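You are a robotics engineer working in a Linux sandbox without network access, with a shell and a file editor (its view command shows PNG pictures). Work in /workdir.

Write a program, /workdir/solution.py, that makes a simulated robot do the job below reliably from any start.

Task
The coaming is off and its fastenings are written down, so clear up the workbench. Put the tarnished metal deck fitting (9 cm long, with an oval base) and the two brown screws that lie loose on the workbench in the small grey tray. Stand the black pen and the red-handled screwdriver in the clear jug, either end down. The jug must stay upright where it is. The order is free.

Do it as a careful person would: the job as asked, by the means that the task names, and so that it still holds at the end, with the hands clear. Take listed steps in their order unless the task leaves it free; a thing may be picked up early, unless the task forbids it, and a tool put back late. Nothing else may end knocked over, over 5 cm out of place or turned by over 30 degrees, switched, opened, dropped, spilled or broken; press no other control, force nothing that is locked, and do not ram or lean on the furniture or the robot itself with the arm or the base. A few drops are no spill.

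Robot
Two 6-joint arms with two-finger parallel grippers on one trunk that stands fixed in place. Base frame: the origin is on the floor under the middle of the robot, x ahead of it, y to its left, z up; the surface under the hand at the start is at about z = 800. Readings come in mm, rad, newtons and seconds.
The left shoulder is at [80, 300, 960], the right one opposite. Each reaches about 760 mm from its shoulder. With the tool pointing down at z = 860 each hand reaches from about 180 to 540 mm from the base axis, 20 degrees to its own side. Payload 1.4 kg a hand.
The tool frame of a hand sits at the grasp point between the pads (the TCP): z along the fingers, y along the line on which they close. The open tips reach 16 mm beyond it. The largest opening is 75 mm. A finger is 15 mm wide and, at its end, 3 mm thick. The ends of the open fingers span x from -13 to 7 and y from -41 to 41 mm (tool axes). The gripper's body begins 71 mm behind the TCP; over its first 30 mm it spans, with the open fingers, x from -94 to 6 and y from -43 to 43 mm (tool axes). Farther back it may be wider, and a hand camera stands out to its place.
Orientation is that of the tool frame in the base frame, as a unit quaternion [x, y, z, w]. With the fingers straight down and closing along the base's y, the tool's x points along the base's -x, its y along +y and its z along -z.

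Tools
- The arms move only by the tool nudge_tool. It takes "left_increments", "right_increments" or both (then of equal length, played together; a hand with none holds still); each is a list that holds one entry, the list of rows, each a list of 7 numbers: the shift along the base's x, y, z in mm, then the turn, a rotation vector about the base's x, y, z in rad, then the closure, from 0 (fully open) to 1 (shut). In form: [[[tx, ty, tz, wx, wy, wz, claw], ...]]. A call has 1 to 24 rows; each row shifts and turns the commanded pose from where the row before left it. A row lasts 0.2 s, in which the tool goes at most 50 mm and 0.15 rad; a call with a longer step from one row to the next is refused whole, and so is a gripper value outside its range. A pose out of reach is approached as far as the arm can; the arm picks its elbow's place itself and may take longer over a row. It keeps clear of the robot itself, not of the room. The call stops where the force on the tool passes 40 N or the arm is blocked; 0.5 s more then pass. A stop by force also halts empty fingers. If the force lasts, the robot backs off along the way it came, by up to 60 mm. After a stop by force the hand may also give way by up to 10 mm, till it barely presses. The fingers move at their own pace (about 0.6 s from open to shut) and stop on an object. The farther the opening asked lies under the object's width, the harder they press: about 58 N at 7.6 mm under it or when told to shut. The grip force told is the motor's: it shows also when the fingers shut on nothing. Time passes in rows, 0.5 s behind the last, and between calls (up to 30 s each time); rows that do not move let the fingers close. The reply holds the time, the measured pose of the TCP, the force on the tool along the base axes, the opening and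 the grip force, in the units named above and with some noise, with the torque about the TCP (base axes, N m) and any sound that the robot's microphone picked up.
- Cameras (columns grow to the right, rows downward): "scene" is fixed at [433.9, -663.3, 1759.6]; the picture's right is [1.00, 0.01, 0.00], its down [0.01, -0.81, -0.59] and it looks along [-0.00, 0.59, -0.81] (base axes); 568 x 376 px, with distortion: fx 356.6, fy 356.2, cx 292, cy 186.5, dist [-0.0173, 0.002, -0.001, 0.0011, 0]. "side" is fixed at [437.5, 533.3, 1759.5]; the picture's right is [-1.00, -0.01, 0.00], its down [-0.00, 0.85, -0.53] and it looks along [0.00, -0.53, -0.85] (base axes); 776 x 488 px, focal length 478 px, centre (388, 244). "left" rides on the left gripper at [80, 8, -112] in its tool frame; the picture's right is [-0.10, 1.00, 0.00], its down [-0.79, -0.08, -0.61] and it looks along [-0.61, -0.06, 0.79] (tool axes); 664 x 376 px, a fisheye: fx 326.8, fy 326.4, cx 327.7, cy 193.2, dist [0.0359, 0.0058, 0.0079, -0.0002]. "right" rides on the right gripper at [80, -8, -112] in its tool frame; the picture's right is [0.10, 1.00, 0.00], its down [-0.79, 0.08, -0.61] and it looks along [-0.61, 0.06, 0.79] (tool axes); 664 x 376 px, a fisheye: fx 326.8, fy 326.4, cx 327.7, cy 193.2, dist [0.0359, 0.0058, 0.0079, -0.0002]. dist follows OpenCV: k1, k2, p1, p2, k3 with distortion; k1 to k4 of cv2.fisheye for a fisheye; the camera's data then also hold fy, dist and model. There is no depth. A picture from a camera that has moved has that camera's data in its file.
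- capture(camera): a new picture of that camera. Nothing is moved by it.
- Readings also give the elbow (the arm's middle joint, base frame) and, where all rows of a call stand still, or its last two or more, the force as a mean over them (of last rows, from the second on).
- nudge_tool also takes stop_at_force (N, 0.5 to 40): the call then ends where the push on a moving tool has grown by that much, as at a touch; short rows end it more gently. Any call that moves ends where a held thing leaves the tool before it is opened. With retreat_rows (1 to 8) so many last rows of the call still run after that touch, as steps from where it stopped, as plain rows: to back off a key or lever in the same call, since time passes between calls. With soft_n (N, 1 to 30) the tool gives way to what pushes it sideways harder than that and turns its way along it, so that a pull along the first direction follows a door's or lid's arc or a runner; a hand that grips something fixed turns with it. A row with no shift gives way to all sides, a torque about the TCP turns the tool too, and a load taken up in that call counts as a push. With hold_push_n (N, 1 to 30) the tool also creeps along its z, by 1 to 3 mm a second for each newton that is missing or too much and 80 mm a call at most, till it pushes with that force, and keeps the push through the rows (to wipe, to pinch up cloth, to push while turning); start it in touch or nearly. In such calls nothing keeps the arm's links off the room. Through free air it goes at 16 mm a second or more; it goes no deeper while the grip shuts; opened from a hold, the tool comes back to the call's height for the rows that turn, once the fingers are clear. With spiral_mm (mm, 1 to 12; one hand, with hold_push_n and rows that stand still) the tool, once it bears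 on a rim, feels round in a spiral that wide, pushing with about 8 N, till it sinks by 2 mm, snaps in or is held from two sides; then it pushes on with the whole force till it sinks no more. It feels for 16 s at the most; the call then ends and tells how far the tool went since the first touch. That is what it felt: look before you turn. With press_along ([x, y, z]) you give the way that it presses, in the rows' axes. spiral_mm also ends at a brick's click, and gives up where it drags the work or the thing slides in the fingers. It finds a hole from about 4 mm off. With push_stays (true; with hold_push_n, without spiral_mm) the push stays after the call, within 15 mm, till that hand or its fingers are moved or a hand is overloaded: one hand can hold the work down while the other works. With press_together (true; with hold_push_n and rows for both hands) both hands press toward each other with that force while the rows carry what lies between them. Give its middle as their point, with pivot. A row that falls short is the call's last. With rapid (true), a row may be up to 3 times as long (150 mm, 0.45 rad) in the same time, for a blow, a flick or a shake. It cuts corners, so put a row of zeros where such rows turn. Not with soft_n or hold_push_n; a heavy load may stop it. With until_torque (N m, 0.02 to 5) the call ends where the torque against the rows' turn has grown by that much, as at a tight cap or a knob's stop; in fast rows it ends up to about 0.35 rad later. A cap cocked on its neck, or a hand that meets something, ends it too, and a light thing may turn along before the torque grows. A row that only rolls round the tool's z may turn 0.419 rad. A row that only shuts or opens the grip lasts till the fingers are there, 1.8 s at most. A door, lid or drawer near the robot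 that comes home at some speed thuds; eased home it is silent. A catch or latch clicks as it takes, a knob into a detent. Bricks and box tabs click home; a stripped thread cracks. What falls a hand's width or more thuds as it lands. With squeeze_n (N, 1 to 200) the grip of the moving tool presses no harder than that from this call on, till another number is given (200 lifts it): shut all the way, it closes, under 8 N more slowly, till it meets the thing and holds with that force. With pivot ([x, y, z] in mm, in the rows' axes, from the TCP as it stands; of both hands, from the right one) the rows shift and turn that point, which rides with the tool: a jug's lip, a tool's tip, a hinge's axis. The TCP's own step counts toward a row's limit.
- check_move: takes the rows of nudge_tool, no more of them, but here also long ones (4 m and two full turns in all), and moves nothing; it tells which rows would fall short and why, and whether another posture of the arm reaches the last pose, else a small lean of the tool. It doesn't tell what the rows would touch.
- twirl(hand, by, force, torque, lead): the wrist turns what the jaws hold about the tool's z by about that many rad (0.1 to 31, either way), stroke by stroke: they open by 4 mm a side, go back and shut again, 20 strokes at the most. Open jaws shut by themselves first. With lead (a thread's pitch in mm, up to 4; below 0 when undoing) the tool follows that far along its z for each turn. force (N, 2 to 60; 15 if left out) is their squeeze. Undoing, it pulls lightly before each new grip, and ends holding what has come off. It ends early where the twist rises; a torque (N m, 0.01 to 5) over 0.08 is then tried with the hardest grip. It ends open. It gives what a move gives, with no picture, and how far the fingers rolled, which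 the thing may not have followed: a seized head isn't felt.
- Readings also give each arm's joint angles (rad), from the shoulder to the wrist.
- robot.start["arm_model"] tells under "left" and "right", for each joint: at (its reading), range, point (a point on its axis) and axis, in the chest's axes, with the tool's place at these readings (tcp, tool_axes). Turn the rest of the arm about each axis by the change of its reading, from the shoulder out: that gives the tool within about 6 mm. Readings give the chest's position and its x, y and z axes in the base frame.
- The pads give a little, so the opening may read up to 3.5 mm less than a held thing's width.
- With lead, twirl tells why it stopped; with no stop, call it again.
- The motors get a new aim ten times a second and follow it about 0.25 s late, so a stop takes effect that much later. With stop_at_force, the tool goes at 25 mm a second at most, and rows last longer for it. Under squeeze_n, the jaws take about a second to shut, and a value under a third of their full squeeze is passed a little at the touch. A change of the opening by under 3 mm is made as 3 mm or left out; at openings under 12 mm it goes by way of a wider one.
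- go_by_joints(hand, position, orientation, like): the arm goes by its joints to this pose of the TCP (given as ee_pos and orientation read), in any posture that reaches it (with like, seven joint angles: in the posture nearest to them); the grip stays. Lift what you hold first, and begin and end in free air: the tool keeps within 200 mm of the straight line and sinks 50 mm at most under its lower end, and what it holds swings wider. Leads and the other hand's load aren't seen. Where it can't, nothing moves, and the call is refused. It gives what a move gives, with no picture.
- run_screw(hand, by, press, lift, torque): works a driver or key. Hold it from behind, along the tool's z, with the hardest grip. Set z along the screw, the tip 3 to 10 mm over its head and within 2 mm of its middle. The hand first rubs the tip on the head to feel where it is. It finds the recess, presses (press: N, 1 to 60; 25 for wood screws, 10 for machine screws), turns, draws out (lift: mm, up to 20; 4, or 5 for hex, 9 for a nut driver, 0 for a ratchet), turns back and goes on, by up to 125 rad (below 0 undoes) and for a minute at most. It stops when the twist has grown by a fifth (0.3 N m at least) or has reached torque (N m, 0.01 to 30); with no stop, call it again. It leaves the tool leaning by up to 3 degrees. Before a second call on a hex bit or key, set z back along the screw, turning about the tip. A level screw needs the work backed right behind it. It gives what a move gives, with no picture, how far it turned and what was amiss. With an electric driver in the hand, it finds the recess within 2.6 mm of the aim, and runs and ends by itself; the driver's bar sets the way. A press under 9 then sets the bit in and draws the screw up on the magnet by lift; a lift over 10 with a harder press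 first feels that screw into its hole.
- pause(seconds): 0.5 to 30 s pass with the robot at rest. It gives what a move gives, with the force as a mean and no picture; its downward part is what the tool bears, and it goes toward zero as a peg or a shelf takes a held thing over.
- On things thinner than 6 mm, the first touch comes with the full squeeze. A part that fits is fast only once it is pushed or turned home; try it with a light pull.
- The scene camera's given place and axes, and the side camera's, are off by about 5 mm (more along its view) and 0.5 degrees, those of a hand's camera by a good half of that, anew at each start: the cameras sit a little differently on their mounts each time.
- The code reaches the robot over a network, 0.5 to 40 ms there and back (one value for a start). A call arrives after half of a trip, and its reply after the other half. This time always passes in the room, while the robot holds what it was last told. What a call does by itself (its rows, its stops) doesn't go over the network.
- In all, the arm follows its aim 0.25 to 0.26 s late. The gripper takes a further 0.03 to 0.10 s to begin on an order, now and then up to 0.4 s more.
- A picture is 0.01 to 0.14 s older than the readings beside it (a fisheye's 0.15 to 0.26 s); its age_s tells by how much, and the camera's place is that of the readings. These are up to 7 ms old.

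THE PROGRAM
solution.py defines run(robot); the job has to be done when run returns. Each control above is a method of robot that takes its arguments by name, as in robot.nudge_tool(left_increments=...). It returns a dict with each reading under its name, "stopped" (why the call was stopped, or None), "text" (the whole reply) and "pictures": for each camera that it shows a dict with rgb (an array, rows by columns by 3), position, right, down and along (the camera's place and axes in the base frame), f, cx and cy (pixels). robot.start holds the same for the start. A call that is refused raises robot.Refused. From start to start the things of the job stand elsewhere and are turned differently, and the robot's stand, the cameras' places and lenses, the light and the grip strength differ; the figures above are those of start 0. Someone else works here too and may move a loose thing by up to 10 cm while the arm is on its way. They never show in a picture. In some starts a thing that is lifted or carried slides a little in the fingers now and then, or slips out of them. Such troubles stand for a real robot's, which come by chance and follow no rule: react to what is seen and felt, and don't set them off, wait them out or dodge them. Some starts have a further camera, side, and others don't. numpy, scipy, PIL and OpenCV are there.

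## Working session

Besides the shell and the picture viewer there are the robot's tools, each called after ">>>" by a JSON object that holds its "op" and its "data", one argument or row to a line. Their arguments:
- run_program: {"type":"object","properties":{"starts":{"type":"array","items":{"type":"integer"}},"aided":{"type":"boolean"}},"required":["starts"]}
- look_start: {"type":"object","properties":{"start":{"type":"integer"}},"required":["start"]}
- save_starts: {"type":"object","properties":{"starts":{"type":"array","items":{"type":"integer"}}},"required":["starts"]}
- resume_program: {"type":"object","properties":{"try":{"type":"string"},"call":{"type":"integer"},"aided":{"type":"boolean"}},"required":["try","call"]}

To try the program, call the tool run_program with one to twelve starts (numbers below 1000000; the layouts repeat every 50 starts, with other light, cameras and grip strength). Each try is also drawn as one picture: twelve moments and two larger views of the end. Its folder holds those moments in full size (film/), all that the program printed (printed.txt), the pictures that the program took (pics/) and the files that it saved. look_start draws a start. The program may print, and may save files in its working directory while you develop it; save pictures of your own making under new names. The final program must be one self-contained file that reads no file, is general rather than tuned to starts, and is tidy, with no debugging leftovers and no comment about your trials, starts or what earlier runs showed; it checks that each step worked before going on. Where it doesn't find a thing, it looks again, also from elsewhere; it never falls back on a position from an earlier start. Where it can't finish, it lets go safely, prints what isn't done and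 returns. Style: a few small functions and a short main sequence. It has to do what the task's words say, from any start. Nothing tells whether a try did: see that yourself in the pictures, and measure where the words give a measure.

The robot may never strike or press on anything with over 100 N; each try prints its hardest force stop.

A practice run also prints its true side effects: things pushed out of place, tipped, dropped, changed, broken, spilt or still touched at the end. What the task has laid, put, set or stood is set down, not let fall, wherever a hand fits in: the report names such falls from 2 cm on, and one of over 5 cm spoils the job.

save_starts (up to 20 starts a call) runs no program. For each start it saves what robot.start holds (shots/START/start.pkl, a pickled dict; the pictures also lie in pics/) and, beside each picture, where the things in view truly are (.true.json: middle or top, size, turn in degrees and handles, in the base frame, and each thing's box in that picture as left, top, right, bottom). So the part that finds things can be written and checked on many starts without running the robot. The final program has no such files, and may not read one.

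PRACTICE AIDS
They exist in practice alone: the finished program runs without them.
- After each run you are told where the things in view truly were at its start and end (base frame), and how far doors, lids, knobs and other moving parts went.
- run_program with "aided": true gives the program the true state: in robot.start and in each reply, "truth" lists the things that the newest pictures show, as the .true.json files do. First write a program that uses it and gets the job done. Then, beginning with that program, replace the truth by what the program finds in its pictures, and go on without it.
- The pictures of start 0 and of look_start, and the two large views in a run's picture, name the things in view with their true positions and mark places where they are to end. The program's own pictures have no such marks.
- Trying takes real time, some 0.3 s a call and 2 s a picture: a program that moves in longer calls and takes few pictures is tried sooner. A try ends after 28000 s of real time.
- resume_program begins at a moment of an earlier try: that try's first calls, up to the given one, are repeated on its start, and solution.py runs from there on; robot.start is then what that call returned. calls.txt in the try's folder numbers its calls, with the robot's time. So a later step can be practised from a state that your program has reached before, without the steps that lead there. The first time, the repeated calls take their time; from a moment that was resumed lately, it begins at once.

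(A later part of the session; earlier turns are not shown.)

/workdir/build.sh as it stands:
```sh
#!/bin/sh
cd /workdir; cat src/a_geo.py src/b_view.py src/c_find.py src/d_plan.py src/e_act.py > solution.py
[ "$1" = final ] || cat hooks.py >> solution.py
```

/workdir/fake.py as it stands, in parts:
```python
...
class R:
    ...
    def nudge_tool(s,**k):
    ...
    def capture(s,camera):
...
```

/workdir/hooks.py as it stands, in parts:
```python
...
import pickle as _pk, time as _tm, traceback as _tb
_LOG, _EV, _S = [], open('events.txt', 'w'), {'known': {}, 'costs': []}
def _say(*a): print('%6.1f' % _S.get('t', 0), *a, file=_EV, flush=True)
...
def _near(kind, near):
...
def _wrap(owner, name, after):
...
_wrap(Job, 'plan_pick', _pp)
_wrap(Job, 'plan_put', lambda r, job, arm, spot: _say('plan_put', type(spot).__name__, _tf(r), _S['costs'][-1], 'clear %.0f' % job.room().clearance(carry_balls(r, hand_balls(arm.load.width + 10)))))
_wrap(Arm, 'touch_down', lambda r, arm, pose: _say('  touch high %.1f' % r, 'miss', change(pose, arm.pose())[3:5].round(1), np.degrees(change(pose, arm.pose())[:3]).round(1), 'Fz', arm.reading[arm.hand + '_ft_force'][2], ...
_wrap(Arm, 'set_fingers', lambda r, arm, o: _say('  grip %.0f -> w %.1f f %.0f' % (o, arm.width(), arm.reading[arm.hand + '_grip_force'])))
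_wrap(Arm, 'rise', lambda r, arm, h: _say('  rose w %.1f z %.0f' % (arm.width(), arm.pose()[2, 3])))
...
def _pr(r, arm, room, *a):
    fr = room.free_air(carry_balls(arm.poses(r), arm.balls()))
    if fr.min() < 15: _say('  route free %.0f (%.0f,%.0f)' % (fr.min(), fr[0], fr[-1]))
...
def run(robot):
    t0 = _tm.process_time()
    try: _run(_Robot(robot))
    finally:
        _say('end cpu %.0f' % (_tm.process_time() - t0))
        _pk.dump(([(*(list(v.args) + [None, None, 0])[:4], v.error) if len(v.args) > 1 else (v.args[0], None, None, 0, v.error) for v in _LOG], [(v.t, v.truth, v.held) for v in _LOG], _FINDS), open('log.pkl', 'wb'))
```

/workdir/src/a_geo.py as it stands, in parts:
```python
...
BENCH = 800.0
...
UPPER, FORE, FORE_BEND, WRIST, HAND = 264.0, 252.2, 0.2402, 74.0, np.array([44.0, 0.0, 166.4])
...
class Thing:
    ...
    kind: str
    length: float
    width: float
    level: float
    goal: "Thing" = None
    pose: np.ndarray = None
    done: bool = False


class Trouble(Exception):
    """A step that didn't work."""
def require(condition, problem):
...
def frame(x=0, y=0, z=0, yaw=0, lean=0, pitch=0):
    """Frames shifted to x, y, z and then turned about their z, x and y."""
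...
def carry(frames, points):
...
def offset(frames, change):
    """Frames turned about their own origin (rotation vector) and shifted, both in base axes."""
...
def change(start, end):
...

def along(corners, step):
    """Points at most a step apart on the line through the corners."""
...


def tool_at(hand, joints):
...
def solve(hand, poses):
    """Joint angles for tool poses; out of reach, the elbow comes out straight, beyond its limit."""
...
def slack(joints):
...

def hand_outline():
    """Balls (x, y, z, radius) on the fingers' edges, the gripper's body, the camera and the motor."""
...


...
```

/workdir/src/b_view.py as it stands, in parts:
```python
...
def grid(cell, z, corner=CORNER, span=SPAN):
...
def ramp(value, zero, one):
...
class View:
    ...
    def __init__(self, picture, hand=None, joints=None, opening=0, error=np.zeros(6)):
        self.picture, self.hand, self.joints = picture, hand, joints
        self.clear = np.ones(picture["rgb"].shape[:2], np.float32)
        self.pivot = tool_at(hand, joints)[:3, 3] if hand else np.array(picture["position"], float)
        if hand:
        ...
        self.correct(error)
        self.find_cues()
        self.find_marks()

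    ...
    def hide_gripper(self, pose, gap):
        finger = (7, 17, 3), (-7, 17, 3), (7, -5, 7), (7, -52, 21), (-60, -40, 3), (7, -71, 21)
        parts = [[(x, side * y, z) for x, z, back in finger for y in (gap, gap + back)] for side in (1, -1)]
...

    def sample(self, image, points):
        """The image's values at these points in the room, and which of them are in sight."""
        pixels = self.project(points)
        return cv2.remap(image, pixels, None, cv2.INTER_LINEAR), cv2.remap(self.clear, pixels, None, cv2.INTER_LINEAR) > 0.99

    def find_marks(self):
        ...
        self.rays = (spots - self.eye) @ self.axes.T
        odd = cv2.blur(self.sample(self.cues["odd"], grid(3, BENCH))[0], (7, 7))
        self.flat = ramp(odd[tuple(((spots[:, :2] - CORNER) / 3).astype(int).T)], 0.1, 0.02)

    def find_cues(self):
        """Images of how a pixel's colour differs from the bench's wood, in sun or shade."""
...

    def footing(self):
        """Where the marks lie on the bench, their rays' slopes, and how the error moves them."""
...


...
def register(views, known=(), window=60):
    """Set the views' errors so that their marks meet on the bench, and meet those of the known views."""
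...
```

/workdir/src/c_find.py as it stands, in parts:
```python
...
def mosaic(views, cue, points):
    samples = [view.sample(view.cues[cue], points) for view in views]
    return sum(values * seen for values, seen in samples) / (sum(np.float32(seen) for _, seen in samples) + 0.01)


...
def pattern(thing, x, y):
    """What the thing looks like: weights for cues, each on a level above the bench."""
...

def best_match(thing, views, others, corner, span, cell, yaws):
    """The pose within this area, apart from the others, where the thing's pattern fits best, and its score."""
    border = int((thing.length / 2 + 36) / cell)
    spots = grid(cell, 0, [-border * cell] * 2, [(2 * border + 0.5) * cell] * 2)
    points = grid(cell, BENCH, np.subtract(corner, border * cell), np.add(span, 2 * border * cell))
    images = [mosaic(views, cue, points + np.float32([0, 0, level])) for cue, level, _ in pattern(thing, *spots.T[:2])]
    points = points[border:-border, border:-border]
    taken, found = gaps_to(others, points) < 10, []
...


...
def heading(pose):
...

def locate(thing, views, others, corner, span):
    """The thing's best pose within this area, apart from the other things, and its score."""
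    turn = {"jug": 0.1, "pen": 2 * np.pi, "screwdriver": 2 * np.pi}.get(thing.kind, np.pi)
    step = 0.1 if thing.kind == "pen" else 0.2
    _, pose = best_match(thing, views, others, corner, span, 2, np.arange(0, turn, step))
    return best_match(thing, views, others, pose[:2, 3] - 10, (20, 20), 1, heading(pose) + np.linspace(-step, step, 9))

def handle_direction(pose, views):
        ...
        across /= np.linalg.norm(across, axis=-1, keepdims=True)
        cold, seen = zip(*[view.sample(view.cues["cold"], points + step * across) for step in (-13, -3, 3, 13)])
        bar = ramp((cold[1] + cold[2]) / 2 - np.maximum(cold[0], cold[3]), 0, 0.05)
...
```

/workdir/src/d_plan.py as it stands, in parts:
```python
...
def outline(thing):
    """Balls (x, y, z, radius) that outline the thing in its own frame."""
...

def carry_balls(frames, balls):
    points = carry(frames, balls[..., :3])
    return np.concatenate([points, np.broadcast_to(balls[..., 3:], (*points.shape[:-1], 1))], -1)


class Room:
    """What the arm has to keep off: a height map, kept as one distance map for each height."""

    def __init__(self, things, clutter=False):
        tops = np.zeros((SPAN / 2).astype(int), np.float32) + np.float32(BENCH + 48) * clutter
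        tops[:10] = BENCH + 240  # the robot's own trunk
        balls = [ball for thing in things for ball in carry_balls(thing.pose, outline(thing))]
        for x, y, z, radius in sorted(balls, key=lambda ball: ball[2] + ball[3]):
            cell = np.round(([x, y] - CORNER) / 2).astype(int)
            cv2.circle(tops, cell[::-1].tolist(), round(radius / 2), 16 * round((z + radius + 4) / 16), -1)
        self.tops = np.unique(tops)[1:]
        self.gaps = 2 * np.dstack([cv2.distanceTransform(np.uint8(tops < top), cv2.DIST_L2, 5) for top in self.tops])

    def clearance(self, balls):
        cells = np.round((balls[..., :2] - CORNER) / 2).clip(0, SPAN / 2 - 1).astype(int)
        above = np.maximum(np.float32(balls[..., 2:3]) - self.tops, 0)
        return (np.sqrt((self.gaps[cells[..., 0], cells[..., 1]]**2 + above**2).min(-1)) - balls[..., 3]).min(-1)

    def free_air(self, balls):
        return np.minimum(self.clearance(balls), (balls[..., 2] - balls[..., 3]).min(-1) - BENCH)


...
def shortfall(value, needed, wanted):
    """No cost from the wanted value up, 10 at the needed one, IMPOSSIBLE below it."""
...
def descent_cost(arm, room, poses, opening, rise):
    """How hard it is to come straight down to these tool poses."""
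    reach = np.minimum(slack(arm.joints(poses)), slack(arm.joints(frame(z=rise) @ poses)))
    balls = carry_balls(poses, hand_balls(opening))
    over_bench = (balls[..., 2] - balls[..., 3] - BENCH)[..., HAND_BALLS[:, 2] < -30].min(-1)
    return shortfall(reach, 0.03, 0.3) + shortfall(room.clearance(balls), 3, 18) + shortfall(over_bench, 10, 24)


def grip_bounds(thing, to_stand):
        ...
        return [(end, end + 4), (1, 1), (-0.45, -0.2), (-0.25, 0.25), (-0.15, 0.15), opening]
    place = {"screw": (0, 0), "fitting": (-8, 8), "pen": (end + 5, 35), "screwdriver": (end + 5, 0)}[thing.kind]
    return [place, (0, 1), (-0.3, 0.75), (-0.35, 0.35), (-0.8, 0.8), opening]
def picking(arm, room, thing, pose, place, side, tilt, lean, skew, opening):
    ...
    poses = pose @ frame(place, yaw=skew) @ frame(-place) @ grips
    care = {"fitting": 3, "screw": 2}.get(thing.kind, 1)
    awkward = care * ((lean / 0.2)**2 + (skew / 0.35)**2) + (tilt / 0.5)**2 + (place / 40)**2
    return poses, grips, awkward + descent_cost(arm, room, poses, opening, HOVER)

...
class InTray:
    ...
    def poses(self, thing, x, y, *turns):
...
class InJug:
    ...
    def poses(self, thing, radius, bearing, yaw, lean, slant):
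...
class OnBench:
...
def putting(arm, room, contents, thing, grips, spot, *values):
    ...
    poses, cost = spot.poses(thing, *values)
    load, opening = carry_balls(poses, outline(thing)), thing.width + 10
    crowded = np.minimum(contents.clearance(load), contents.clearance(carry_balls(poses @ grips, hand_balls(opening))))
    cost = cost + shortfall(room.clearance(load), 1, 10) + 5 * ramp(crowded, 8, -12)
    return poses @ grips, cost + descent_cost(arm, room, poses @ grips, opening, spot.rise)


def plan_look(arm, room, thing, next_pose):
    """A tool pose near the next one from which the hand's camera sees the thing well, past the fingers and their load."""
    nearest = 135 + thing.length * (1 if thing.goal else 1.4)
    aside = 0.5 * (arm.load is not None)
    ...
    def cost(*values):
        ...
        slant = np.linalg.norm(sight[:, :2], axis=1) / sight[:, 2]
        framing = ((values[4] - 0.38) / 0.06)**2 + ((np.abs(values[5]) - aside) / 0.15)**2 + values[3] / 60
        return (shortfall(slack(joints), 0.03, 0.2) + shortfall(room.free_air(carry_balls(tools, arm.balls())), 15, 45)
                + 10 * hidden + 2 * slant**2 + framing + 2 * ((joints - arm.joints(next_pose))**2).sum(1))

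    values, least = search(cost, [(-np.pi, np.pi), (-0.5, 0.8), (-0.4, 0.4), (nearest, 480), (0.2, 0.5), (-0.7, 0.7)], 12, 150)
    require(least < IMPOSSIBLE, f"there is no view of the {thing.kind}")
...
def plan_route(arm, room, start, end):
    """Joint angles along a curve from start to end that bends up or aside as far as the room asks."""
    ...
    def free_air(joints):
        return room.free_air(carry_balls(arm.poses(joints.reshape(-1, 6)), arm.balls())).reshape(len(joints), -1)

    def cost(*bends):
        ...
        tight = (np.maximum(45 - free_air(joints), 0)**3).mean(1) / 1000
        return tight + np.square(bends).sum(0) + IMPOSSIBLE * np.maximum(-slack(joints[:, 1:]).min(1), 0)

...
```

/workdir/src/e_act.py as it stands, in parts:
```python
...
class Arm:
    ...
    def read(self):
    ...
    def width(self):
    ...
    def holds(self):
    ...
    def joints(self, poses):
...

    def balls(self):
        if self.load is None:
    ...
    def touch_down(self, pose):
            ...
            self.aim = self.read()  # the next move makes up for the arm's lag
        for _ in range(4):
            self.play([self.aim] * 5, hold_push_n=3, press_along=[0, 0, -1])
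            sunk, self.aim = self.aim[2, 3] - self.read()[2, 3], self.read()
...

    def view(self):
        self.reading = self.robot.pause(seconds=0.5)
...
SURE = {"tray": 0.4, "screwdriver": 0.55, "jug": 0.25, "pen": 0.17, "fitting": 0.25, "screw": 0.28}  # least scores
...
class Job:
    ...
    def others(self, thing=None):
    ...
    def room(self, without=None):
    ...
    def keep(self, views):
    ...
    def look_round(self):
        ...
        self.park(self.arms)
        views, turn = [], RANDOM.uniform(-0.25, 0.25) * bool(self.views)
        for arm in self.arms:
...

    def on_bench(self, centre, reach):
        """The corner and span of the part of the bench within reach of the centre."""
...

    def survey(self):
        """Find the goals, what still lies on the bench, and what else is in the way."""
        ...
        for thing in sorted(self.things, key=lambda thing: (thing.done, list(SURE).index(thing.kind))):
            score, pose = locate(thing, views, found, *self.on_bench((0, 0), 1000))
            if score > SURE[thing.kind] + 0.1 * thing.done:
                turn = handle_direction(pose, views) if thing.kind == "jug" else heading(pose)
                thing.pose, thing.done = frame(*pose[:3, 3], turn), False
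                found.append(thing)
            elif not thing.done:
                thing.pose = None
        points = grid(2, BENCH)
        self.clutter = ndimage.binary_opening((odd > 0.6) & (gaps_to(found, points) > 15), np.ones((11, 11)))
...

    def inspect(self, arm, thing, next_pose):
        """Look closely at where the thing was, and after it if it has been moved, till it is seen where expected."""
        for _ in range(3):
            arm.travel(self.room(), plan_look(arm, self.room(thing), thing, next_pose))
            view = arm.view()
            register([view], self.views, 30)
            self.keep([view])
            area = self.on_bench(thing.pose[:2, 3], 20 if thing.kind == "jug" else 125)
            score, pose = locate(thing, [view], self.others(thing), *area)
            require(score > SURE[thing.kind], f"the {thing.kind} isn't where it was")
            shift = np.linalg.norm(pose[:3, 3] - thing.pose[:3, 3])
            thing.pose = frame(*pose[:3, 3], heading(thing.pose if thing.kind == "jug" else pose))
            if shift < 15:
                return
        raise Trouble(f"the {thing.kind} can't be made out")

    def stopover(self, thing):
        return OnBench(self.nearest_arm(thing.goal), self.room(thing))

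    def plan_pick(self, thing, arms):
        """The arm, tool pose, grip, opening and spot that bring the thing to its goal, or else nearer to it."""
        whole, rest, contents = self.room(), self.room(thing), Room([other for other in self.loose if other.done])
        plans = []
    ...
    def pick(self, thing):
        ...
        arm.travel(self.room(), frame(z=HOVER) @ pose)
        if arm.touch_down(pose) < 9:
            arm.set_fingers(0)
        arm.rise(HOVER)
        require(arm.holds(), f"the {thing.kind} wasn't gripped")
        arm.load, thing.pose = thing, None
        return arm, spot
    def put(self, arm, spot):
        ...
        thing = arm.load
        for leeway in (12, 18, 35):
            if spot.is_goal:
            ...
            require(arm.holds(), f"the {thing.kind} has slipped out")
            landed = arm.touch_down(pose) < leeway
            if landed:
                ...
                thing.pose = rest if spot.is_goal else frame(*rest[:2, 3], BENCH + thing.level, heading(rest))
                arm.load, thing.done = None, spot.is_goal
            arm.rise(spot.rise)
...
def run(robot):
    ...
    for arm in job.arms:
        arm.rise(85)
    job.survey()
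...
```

View /workdir/v/a.png

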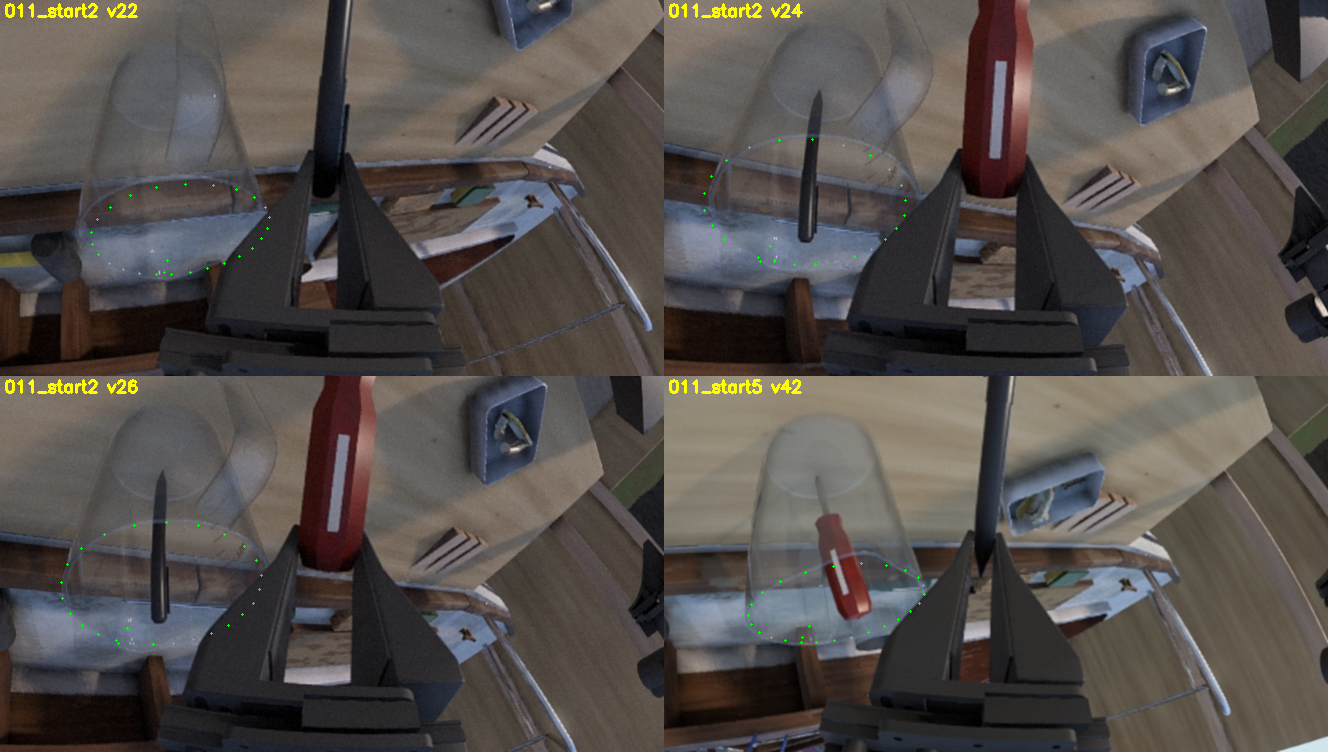

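```bash
cd /workdir && for s in 3 6 7; do grep -B7 -A4 "STOPPED" runs/011_start$s/events.txt | grep -v TROUBLE | cut -c1-120 | head -11; echo; done; grep -B8 "blocked" runs/011_start8/events.txt | cut -c1-120 | head -9; grep -h MOVED runs/011_start[34568]/events.txt | awk '{n=NF; if ($n>25 && $(n-2)+0<822) print}' | cut -c1-80 | head -40
```

```text
 195.7 plan_pick pen right (649,-347,818|h14 t30 l-12) open 47 OnBench [3107.1, 15.7]
 203.9    MOVED old bronze screw [479. 249. 808.] by 4
 203.9    MOVED fairlead [463. 237. 830.] by 191
 203.9 find pen v20 0.66 (630,-358|21) off(2,-2,1) z806 reg 0.4deg 2.0mm
 203.9 plan_pick pen right (637,-352,819|h26 t23 l-16) open 50 OnBench [3108.9, 15.6]
 213.8   touch high 6.7 miss [ 3.2 -0.4] [ 0.3 -1.  -0. ] Fz 5.6 w 50.6
 215.3   grip 0 -> w 10.1 f 51
 217.8 STOPPED stopped in row 6 (right hand): the held thing left the tool; the commanded pose is now the measured one
 217.8 TEXT heard: thud
 217.8 plan_pick pen right (653,-345,818|h11 t32 l-12) open 52 OnBench [3108.9, 15.9]
 222.0    MOVED black pen [ 651. -349.  806.] by 24

 207.5 plan_pick pen right (472,-114,818|h110 t-20 l-5) open 48 InJug [2.5, 12.7]
 218.8 find pen v20 0.80 (490,-167|-72) off(3,0,-0) z806 reg 0.4deg 1.3mm
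 218.8 plan_pick pen right (471,-114,817|h115 t-21 l-3) open 52 InJug [2.5, 12.7]
 228.4   touch high 2.7 miss [-1.2 -0.3] [ 0.  -0.2  0.1] Fz 4.3 w 51.8
 229.7   grip 0 -> w 12.8 f 60
 231.4   rose w 3.3 z 884
 231.4 plan_put InJug (625,-177,927|h18 t55 l-0) 0.1 clear 17
 233.8 STOPPED stopped in row 1 (right hand): the held thing left the tool; the commanded pose is now the measured one
 233.8 plan_pick screwdriver right (413,-290,818|h-59 t-22 l4) open 65 InJug [3.7, 12.7]
 245.2    MOVED black pen [ 487. -154.  806.] by 13
 245.2 find screwdriver v21 1.24 (379,-242|126) off(3,-1,-1) z813 reg 0.8deg 2.0mm

 226.9   rose w 24.0 z 891
 226.9 plan_pick pen right (283,-288,817|h-78 t-22 l1) open 51 InJug [2.3, 12.5]
 232.6    MOVED black pen [ 273. -229.  806.] by 272
 232.6 find pen v20 0.84 (270,-228|103) off(-3,1,0) z806 reg 0.6deg 2.0mm
 232.6 plan_pick pen right (283,-282,817|h-74 t-23 l-0) open 51 InJug [2.3, 12.5]
 243.2   touch high 0.4 miss [-0.1  0.7] [-0.2 -0.2 -0.2] Fz 6.5 w 50.8
 244.7   grip 0 -> w 12.8 f 51
 246.6 STOPPED stopped in row 5 (right hand): the held thing left the tool; the commanded pose is now the measured one
 246.6 plan_pick pen right (283,-284,817|h-78 t-21 l-1) open 51 InJug [2.3, 12.5]
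 251.2    MOVED black pen [ 266. -229.  806.] by 7
 251.2 find pen v21 0.78 (263,-228|106) off(-3,1,-0) z806 reg 0.3deg 1.1mm

 290.0   grip 0 -> w 0.0 f 43
 291.7   rose w 0.0 z 884
 291.7 TROUBLE pick the screwdriver wasn't gripped
 291.7 plan_pick screwdriver right (431,-141,818|h104 t-24 l-3) open 66 InJug [8.3, 12.6]
 297.1    MOVED red screwdriver [ 470. -261.  813.] by 66
 297.1 find screwdriver v24 0.71 (470,-253|-82) off(0,8,1) z813 reg 0.6deg 1.5mm
 301.5 find screwdriver v25 1.15 (470,-258|-82) off(0,3,1) z813 reg 0.4deg 0.9mm
 301.5 plan_pick screwdriver right (460,-199,819|h106 t-23 l-7) open 59 InJug [8.6, 12.6]
 310.9 STOPPED stopped in row 3 (right hand): the arm was blocked; the commanded pose is now the measured one
 106.8    MOVED old bronze screw [491. 240. 808.] by 144
 259.4    MOVED black pen [ 427. -111.  806.] by 317
 112.1    MOVED old bronze screw [556. 231. 808.] by 136
 110.6    MOVED old bronze screw [553. 307. 809.] by 161
 110.6    MOVED old bronze screw [486. 163. 804.] by 60
 318.6    MOVED black pen [ 390. -367.  806.] by 363
 107.4    MOVED old bronze screw [434. 297. 807.] by 115
 108.1    MOVED old bronze screw [459. 358. 808.] by 156
 232.4    MOVED black pen [ 384. -447.  806.] by 346
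 297.1    MOVED red screwdriver [ 470. -261.  813.] by 66
```

```bash
cd /workdir && python3 - <<'EOF'
def sub(p,pairs):
    s=open(p).read()
    for a,b in pairs:
        assert a in s,(p,a)
        s=s.replace(a,b)
    open(p,'w').write(s)
s=open('src/a_geo.py').read()
i=s.index('def hand_outline():')
s=s[:i]+'''def carry_balls(frames, balls):
    points = carry(frames, balls[..., :3])
    return np.concatenate([points, np.broadcast_to(balls[..., 3:], (*points.shape[:-1], 1))], -1)


def hand_outline():
    """Balls (x, y, z, radius) on the fingers' edges, the gripper's body, the camera and the wrist."""
    x, z = along([(6, -71), (6, 16), (-6, 16), (-13, 8), (-48, -36), (-70, -46), (-94, -51)], 9).T
    back = np.interp(z, [-52, -5, 16], [24, 7, 3])
    fingers = np.concatenate([np.c_[x, y, z, 0 * x] for y in (back, -back, back / 20, -back / 20)])
    corners = (1, 38), (1, -38), (-89, -38), (-89, 38), (1, 38)
    body = [along([(x, y, z, 5) for x, y in corners], 13) for z in (-76, -96)]
    camera = along([(0, 0, -115, 12), (75, 0, -122, 12), (94, 0, -122, 26)], 15)
    return np.concatenate([fingers, *body, camera, [(-44, 0, z, 40) for z in (-115, -140, -166, -200, -240)]])


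HAND_BALLS, SIDE_MOTOR = hand_outline(), np.array([(-40, 0, 0, 40), (-70, 0, 0, 44), (-65, 0, -35, 38)])


def hand_balls(poses, joints, opening):
    """The hand's outline at these tool poses. The motor at the wrist's side doesn't turn with the last joint."""
    fingers = np.sign(HAND_BALLS[:, 1]) * (HAND_BALLS[:, 3] == 0)
    balls = HAND_BALLS + np.multiply.outer(opening, np.outer(fingers, [0, 0.5, 0, 0]))
    wrist = poses @ frame(*-HAND, -joints[..., 5])
    return np.concatenate([carry_balls(poses, balls), carry_balls(wrist, SIDE_MOTOR)], -2)
'''
s=s.replace('''    done: bool = False
''','''    done: bool = False
    lost: bool = True  # its pose, if it has one, is only where it was seen last
''')
open('src/a_geo.py','w').write(s)

s=open('src/b_view.py').read()
i=s.index('    def find_cues(self):');j=s.index('    def footing(self):')
s=s[:i]+'''    def cue(self, name, points):
        """How the colours at these points differ from the bench's wood, in sun or shade, and which are in sight."""
        colours, seen = self.sample(self.smooth, points)
        red, green, blue = np.moveaxis(np.log(colours + np.float32(8)) - self.wood, -1, 0)
        light = (red + green + blue) / 3
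        pale, olive = blue - red + light / 2, green - (red + blue) / 2
        cues = {
            "pale": lambda: np.clip(3 * pale, -0.5, 1),
            "blue": lambda: ramp(np.maximum(pale, blue - red - 0.15), 0.1, 0.3),
            "red": lambda: ramp(red - green, 0.3, 0.7),
            "olive": lambda: np.clip(olive / 0.06, -1, 1),
            "cold": lambda: blue - red,
            "black": lambda: ramp(light, -0.35, -0.8) * ramp(blue - red, -0.1, 0.15),
            "brown": lambda: ramp(pale, -0.12, -0.45) * ramp(red - green, 0.6, 0.4),
            "odd": lambda: ramp(np.hypot(np.hypot(pale / 0.2, olive / 0.045), 3 * ramp(light, -0.3, -0.9)), 0.6, 1.4)}
        return cues[name](), seen

'''+s[j:]
open('src/b_view.py','w').write(s)
sub('src/b_view.py',[
('''        self.clear = np.ones(picture["rgb"].shape[:2], np.float32)
''','''        self.smooth = cv2.GaussianBlur(picture["rgb"], (0, 0), 0.7)
        self.clear = np.full(self.smooth.shape[:2], 255, np.uint8)
'''),
('''        self.find_cues()
''','''        wood, seen = self.sample(self.smooth, grid(6, BENCH, (330, -500), (290, 1000)))
        self.wood = np.log(np.median(wood[seen] if seen.any() else wood[0], 0) + 8).astype(np.float32)
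'''),
('cv2.INTER_LINEAR) > 0.99','cv2.INTER_LINEAR) == 255'),
('self.sample(self.cues["odd"], grid(3, BENCH))[0]','self.cue("odd", grid(3, BENCH))[0]'),
('(7, -52, 21), (-60, -40, 3), (7, -71, 21)','(7, -52, 24), (-60, -40, 3), (7, -71, 24)'),
])
sub('src/c_find.py',[
('view.sample(view.cues[cue], points)','view.cue(cue, points)'),
('view.sample(view.cues["cold"], points + step * across)','view.cue("cold", points + step * across)'),
('''def best_match(thing, views, others, corner, span, cell, yaws):
    """The pose within this area, apart from the others, where the thing's pattern fits best, and its score."""
''','''def best_match(thing, views, others, bench, centre, reach, cell, yaws):
    """The best score of the thing's pattern near the centre, on the bench and apart from the others, and its pose."""
    corner, end = np.clip([np.subtract(centre, reach), np.add(centre, reach)], *bench)
    span = np.maximum(end - corner, 2 * cell)
'''),
('''    images = [mosaic(views, cue, points + np.float32([0, 0, level])) for cue, level, _ in pattern(thing, *spots.T[:2])]
''','''    on_bench = (points[..., 0] > bench[0][0] + 4) & (points[..., 0] < bench[1][0] - 4)
    images = [on_bench * mosaic(views, cue, points + np.float32([0, 0, level]))
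              for cue, level, _ in pattern(thing, *spots.T[:2])]
'''),
('''def locate(thing, views, others, corner, span):
    """The thing's best pose within this area, apart from the other things, and its score."""
''','''def locate(thing, views, others, bench, centre=(0, 0), reach=1000):
    """The score and pose of the thing's best match: first roughly, then finely."""
'''),
('best_match(thing, views, others, corner, span, 2, np.arange(0, turn, step))','best_match(thing, views, others, bench, centre, reach, 2, np.arange(0, turn, step))'),
('best_match(thing, views, others, pose[:2, 3] - 10, (20, 20), 1, heading(pose)','best_match(thing, views, others, bench, pose[:2, 3], 10, 1, heading(pose)'),
])
sub('src/d_plan.py',[
('''def carry_balls(frames, balls):
    points = carry(frames, balls[..., :3])
    return np.concatenate([points, np.broadcast_to(balls[..., 3:], (*points.shape[:-1], 1))], -1)


''',''),
('''    reach = np.minimum(slack(arm.joints(poses)), slack(arm.joints(frame(z=rise) @ poses)))
    balls = carry_balls(poses, hand_balls(opening))
    over_bench = (balls[..., 2] - balls[..., 3] - BENCH)[..., HAND_BALLS[:, 2] < -30].min(-1)
    return shortfall(reach, 0.03, 0.3) + shortfall(room.clearance(balls), 3, 18) + shortfall(over_bench, 10, 24)
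''','''    joints = arm.joints(poses)
    reach = np.minimum(slack(joints), slack(arm.joints(frame(z=rise) @ poses)))
    balls = hand_balls(poses, joints, opening)
    behind = balls[..., np.r_[HAND_BALLS[:, 2] < -30, [True] * len(SIDE_MOTOR)], :]  # all but the fingertips
    over_bench = (behind[..., 2] - behind[..., 3]).min(-1) - BENCH
    return shortfall(reach, 0.03, 0.3) + shortfall(room.clearance(balls), 3, 18) + shortfall(over_bench, 10, 24)
'''),
('"fitting": (-8, 8)','"fitting": (-16, 16)'),
('''    care = {"fitting": 3, "screw": 2}.get(thing.kind, 1)
    awkward = care * ((lean / 0.2)**2 + (skew / 0.35)**2) + (tilt / 0.5)**2 + (place / 40)**2
''','''    upright, square = {"fitting": (0.09, 0.28), "screw": (0.14, 0.25)}.get(thing.kind, (0.17, 0.35))
    awkward = (lean / upright)**2 + (skew / square)**2 + (tilt / 0.5)**2 + (3 * place / thing.length)**2
'''),
('''    load, opening = carry_balls(poses, outline(thing)), thing.width + 10
    crowded = np.minimum(contents.clearance(load), contents.clearance(carry_balls(poses @ grips, hand_balls(opening))))
    cost = cost + shortfall(room.clearance(load), 1, 10) + 5 * ramp(crowded, 8, -12)
    return poses @ grips, cost + descent_cost(arm, room, poses @ grips, opening, spot.rise)
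''','''    load, tools, opening = carry_balls(poses, outline(thing)), poses @ grips, thing.width + 10
    tips = carry_balls(tools, np.array([(0, -opening / 2, 9, 7), (0, opening / 2, 9, 7)]))
    crowded = np.minimum(contents.clearance(load), contents.clearance(tips))
    cost = cost + shortfall(room.clearance(load), 1, 10) + 5 * ramp(crowded, 8, -12)
    return tools, cost + descent_cost(arm, room, tools, opening, spot.rise)
'''),
('def plan_look(arm, room, thing, next_pose):','def plan_look(arm, room, thing, next_pose, wide):'),
('nearest = 135 + thing.length * (1 if thing.goal else 1.4)','wanted = 400 if wide else 145 + thing.length * (1 if thing.goal else 1.4)'),
(' + values[3] / 60',' + ((values[3] - wanted) / 25)**2'),
('(nearest, 480)','(150, 480)'),
('room.free_air(carry_balls(tools, arm.balls()))','room.free_air(arm.balls(tools, joints))'),
('''        return room.free_air(carry_balls(arm.poses(joints.reshape(-1, 6)), arm.balls())).reshape(len(joints), -1)
''','''        flat = joints.reshape(-1, 6)
        return room.free_air(arm.balls(arm.poses(flat), flat)).reshape(len(joints), -1)
'''),
('IMPOSSIBLE * np.maximum(-slack(joints[:, 1:]).min(1), 0)','IMPOSSIBLE * np.maximum(0.02 - slack(joints[:, 1:]).min(1), 0)'),
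])
s=open('src/e_act.py').read()
i=s.index('    def balls(self):');j=s.index('    def view(self):')
s=s[:i]+'''    def balls(self, poses, joints):
        if self.load is None:
            return hand_balls(poses, joints, self.opening)
        load = carry_balls(poses @ np.linalg.inv(self.grip), outline(self.load))
        return np.concatenate([hand_balls(poses, joints, self.width()), load], -2)

    def play(self, aims, **options):
        """Send the tool through these poses, as its readings have them; tells whether all of them were played."""
        closure = float(np.clip(1 - self.opening / 75, 0, 1))
        for first in range(0, len(aims), 24):
            part = aims[first:first + 24]
            rows = [[*np.roll(change(a, b), 3).tolist(), closure] for a, b in zip([self.aim, *part], part)]
            self.reading = self.robot.nudge_tool(**{f"{self.hand}_increments": [rows]}, **options)
            self.aim, stopped = part[-1], self.reading["stopped"]
            if stopped or "short by" in self.reading["text"] or apart(self.aim, self.read()) > 60:
                self.aim = self.read()
                require(not stopped or "left the tool" in stopped, stopped)
                return False
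        return True

    def follow(self, corners, pace):
        """Go through the corners; where a call is cut short, go on from there."""
        for _ in range(4):
            if self.play(even_steps([self.aim, *corners], pace)):
                return
            gaps = [apart(self.aim, corner) for corner in corners]
            if gaps[-1] < 25:
                return
            corners = corners[min(np.argmin(gaps) + 1, len(corners) - 1):]
        raise Trouble(f"the {self.hand} arm falls short")

    def travel(self, room, pose):
        self.follow(tool_at(self.hand, plan_route(self, room, solve(self.hand, self.aim), self.joints(pose))), 35)

    def sink(self, depth):
        """Creep down till the tool bears on something, or has gone about that deep."""
        bottom = self.read()[2, 3] - depth
        for _ in range(5):
            self.aim = self.read()
            self.play([self.aim] * 5, hold_push_n=3, press_along=[0, 0, -1])
            sunk, self.aim = self.aim[2, 3] - self.read()[2, 3], self.read()
            if sunk < 3 or self.aim[2, 3] < bottom:
                return

    def touch_down(self, pose):
        """Go straight down till something is touched near this pose; tells how far above the pose that was."""
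        for height in (40, 16):
            self.follow([tool_at(self.hand, self.joints(frame(z=height) @ pose))], 14)
            self.aim = self.read()  # the next move makes up for the arm's lag
        self.sink(self.pose()[2, 3] - pose[2, 3] + 10)
        return self.pose()[2, 3] - pose[2, 3]

    def set_fingers(self, opening):
        self.opening = opening
        self.play([self.aim] * 3)

    def rise(self, height):
        """Go straight up. As the joints' friction turns round, it draws the tool toward the shoulder."""
        outward = frame(yaw=solve(self.hand, self.aim)[0])[:2, 0]
        self.follow([frame(*6 * outward, z) @ self.aim for z in (25, height + 15)], 16)
        self.aim = offset(self.aim, change(self.aim, self.read()) / 2)  # half the gap is the lag on the way down

'''+s[j:]
i=s.index('    def on_bench(self');j=s.index('    def survey(self')
s=s[:i]+s[j:]
i=s.index('    def inspect(self');j=s.index('    def stopover(self')
s=s[:i]+'''    def inspect(self, arm, thing, next_pose):
        """Look closely at the thing's place. If it has been moved, look from farther off, and then closely again."""
        wide = False
        for _ in range(4):
            arm.travel(self.room(), plan_look(arm, self.room(thing), thing, next_pose, wide))
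            view = arm.view()
            register([view], self.views, 30)
            self.keep([view])
            place, reach = thing.pose[:2, 3], 20 if thing.kind == "jug" else 125
            score, pose = locate(thing, [view], self.others(thing), self.bench, place, reach)
            seen = score > SURE[thing.kind]
            if seen:
                thing.pose = frame(*pose[:3, 3], heading(thing.pose if thing.kind == "jug" else pose))
                if not wide and np.linalg.norm(pose[:2, 3] - place) < 15:
                    return
            elif wide:
                break
            wide = not seen
        thing.lost = True
        raise Trouble(f"the {thing.kind} isn't where it was")

'''+s[j:]
open('src/e_act.py','w').write(s)
sub('src/a_geo.py',[('''def along(corners, step):''','''def apart(start, end):
    """The way from one pose to another: its shift, or what its turn is worth."""
    step = change(start, end)
    return max(350 * np.linalg.norm(step[:3]), np.linalg.norm(step[3:]))


def even_steps(corners, pace):
    """Evenly spaced poses from the first corner through the others, at most a pace apart."""
    legs = list(zip(corners, corners[1:]))
    marks = np.cumsum([0, *(apart(*leg) + 1e-6 for leg in legs)])
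    places = np.interp(np.linspace(0, marks[-1], int(marks[-1] / pace) + 2)[1:], marks, range(len(marks)))
    return [offset(corners[i], (place - i) * change(*legs[i])) for place, i in zip(places, np.int32(np.ceil(places) - 1))]


def along(corners, step):''')])
sub('src/e_act.py',[
('RANDOM.uniform(-0.25, 0.25) * bool(self.views)','RANDOM.uniform(0, 0.3) * bool(self.views)'),
('locate(thing, views, found, *self.on_bench((0, 0), 1000))','locate(thing, views, found, self.bench)'),
('''            if score > SURE[thing.kind] + 0.1 * thing.done:
''','''            thing.lost = score < SURE[thing.kind] + 0.1 * thing.done
            if not thing.lost:
'''),
('''            elif not thing.done:
                thing.pose = None
''',''),
('''        if arm.touch_down(pose) < 9:
''','''        if arm.touch_down(pose) < 20:
            arm.set_fingers(min(arm.opening, thing.width + 12))
            arm.sink(10)  # leaning fingers come off the bench as they close
'''),
('arm.load, thing.pose = thing, None','arm.load, thing.pose, thing.lost = thing, None, True'),
('for leeway in (12, 18, 35):','for leeway in (16, 22, 35):'),
('landed = arm.touch_down(pose) < leeway','landed = arm.touch_down(pose) < leeway or not arm.holds()'),
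('arm.load, thing.done = None, spot.is_goal','arm.load, thing.done, thing.lost = None, spot.is_goal, False'),
('''        for _ in range(4):
            if thing.done or thing.pose is None or thing.goal.pose is None:''','''        for _ in range(5):
            if thing.done or thing.lost or thing.goal.lost:'''),
('''        require(arm.holds(), f"the {thing.kind} wasn't gripped")
''','''        require(arm.holds(), f"the {thing.kind} isn't in the fingers")
'''),
('arm.rise(85)','arm.follow([frame(z=100) @ arm.aim], 25)'),
])
sub('hooks.py',[
("job.room().clearance(carry_balls(r, hand_balls(arm.load.width + 10)))","job.room().clearance(hand_balls(r, arm.joints(r), arm.load.width + 10))"),
("fr = room.free_air(carry_balls(arm.poses(r), arm.balls()))","fr = room.free_air(arm.balls(arm.poses(r), r))"),
("_wrap(Arm, 'set_fingers'","""def _td(r, arm, pose):
    if arm.load is not None:
        arm.robot.capture(camera='scene'); P = arm.pose() @ np.linalg.inv(arm.grip); t = _near(arm.load.kind, P)
        if t: _say('  landed', arm.load.kind, 'true-est', np.subtract(t['centre'], P[:3, 3]).round(), 'z', t['centre'][2], 'tilt', t.get('tilt'))
_wrap(Arm, 'touch_down', _td)
_wrap(Arm, 'sink', lambda r, arm, d: d == 10 and _say('  resink z %.1f' % arm.pose()[2, 3]))
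_wrap(Arm, 'set_fingers'"""),
("_LOG, _EV, _S =","cv2.setNumThreads(1)\n_LOG, _EV, _S ="),
("""        _pk.dump(([(*(list""","""        _say('maxrss', __import__('resource').getrusage(0).ru_maxrss // 1000)
        _pk.dump(([(*(list"""),
])
EOF
./build.sh; sed -i 's/^G\[.run.\](R())/import cProfile;cProfile.runctx("G[\\"run\\"](R())",globals(),{},"\/tmp\/fk\/prof")/' fake.py; time timeout 550 python3 fake.py 2>&1 | tail -8; tail -2 /tmp/fk/events.txt; python3 -c "
import pstats;pstats.Stats('/tmp/fk/prof').sort_stats('cumtime').print_stats(28)" | tail -32 | cut -c1-130
```

```text
the pen isn't where it was
the screwdriver isn't where it was
the screw isn't where it was
the screw isn't where it was
the fitting isn't where it was
the pen isn't where it was
the screwdriver isn't where it was
not done: ['screw', 'screw', 'fitting', 'pen', 'screwdriver']
   0.0 end cpu 501
   0.0 maxrss 461

   ncalls  tottime  percall  cumtime  percall filename:lineno(function)
        1    0.000    0.000  348.675  348.675 {built-in method builtins.exec}
        1    0.000    0.000  348.675  348.675 <string>:1(<module>)
        1    0.001    0.001  348.675  348.675 solution.py:985(run)
        1    0.000    0.000  348.663  348.663 solution.py:884(run)
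   796/31    0.011    0.000  348.661   11.247 solution.py:938(new)
       15    0.000    0.000  248.373   16.558 solution.py:872(stow)
       19    0.001    0.000  221.480   11.657 solution.py:829(pick)
       22    0.016    0.001  176.056    8.003 solution.py:785(inspect)
       68   11.270    0.166  135.206    1.988 solution.py:286(register)
        4    0.011    0.003  100.283   25.071 solution.py:768(survey)
      130    0.627    0.005   86.314    0.664 solution.py:456(search)
      156    1.672    0.011   76.729    0.492 solution.py:210(find_marks)
     4614   28.066    0.006   73.008    0.016 solution.py:275(match)
        4    0.006    0.001   70.518   17.630 solution.py:750(look_round)
       25    0.004    0.000   57.908    2.316 solution.py:809(plan_pick)
      108    0.002    0.000   55.764    0.516 solution.py:947(_view_init)
      108    0.028    0.000   55.762    0.516 solution.py:165(__init__)
     2463    2.093    0.001   55.391    0.022 solution.py:477(descent_cost)
      850    0.031    0.000   54.846    0.065 solution.py:814(cost)
      100    0.003    0.000   51.791    0.518 solution.py:708(view)
     1048    0.083    0.000   40.239    0.038 solution.py:549(putting)
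    78228   18.078    0.000   37.715    0.000 solution.py:243(footing)
       88    0.008    0.000   35.818    0.407 solution.py:387(locate)
      176    0.616    0.003   35.802    0.203 solution.py:353(best_match)
     1415    0.277    0.000   34.408    0.024 solution.py:496(picking)
     6647    0.117    0.000   34.369    0.005 solution.py:637(joints)
    93322   21.640    0.000   32.150    0.000 solution.py:48(frame)
      156   31.564    0.202   31.564    0.202 {method 'detect' of 'cv2.Feature2D' objects}


real	5m49.419s
user	8m18.041s
sys	0m4.038s
```

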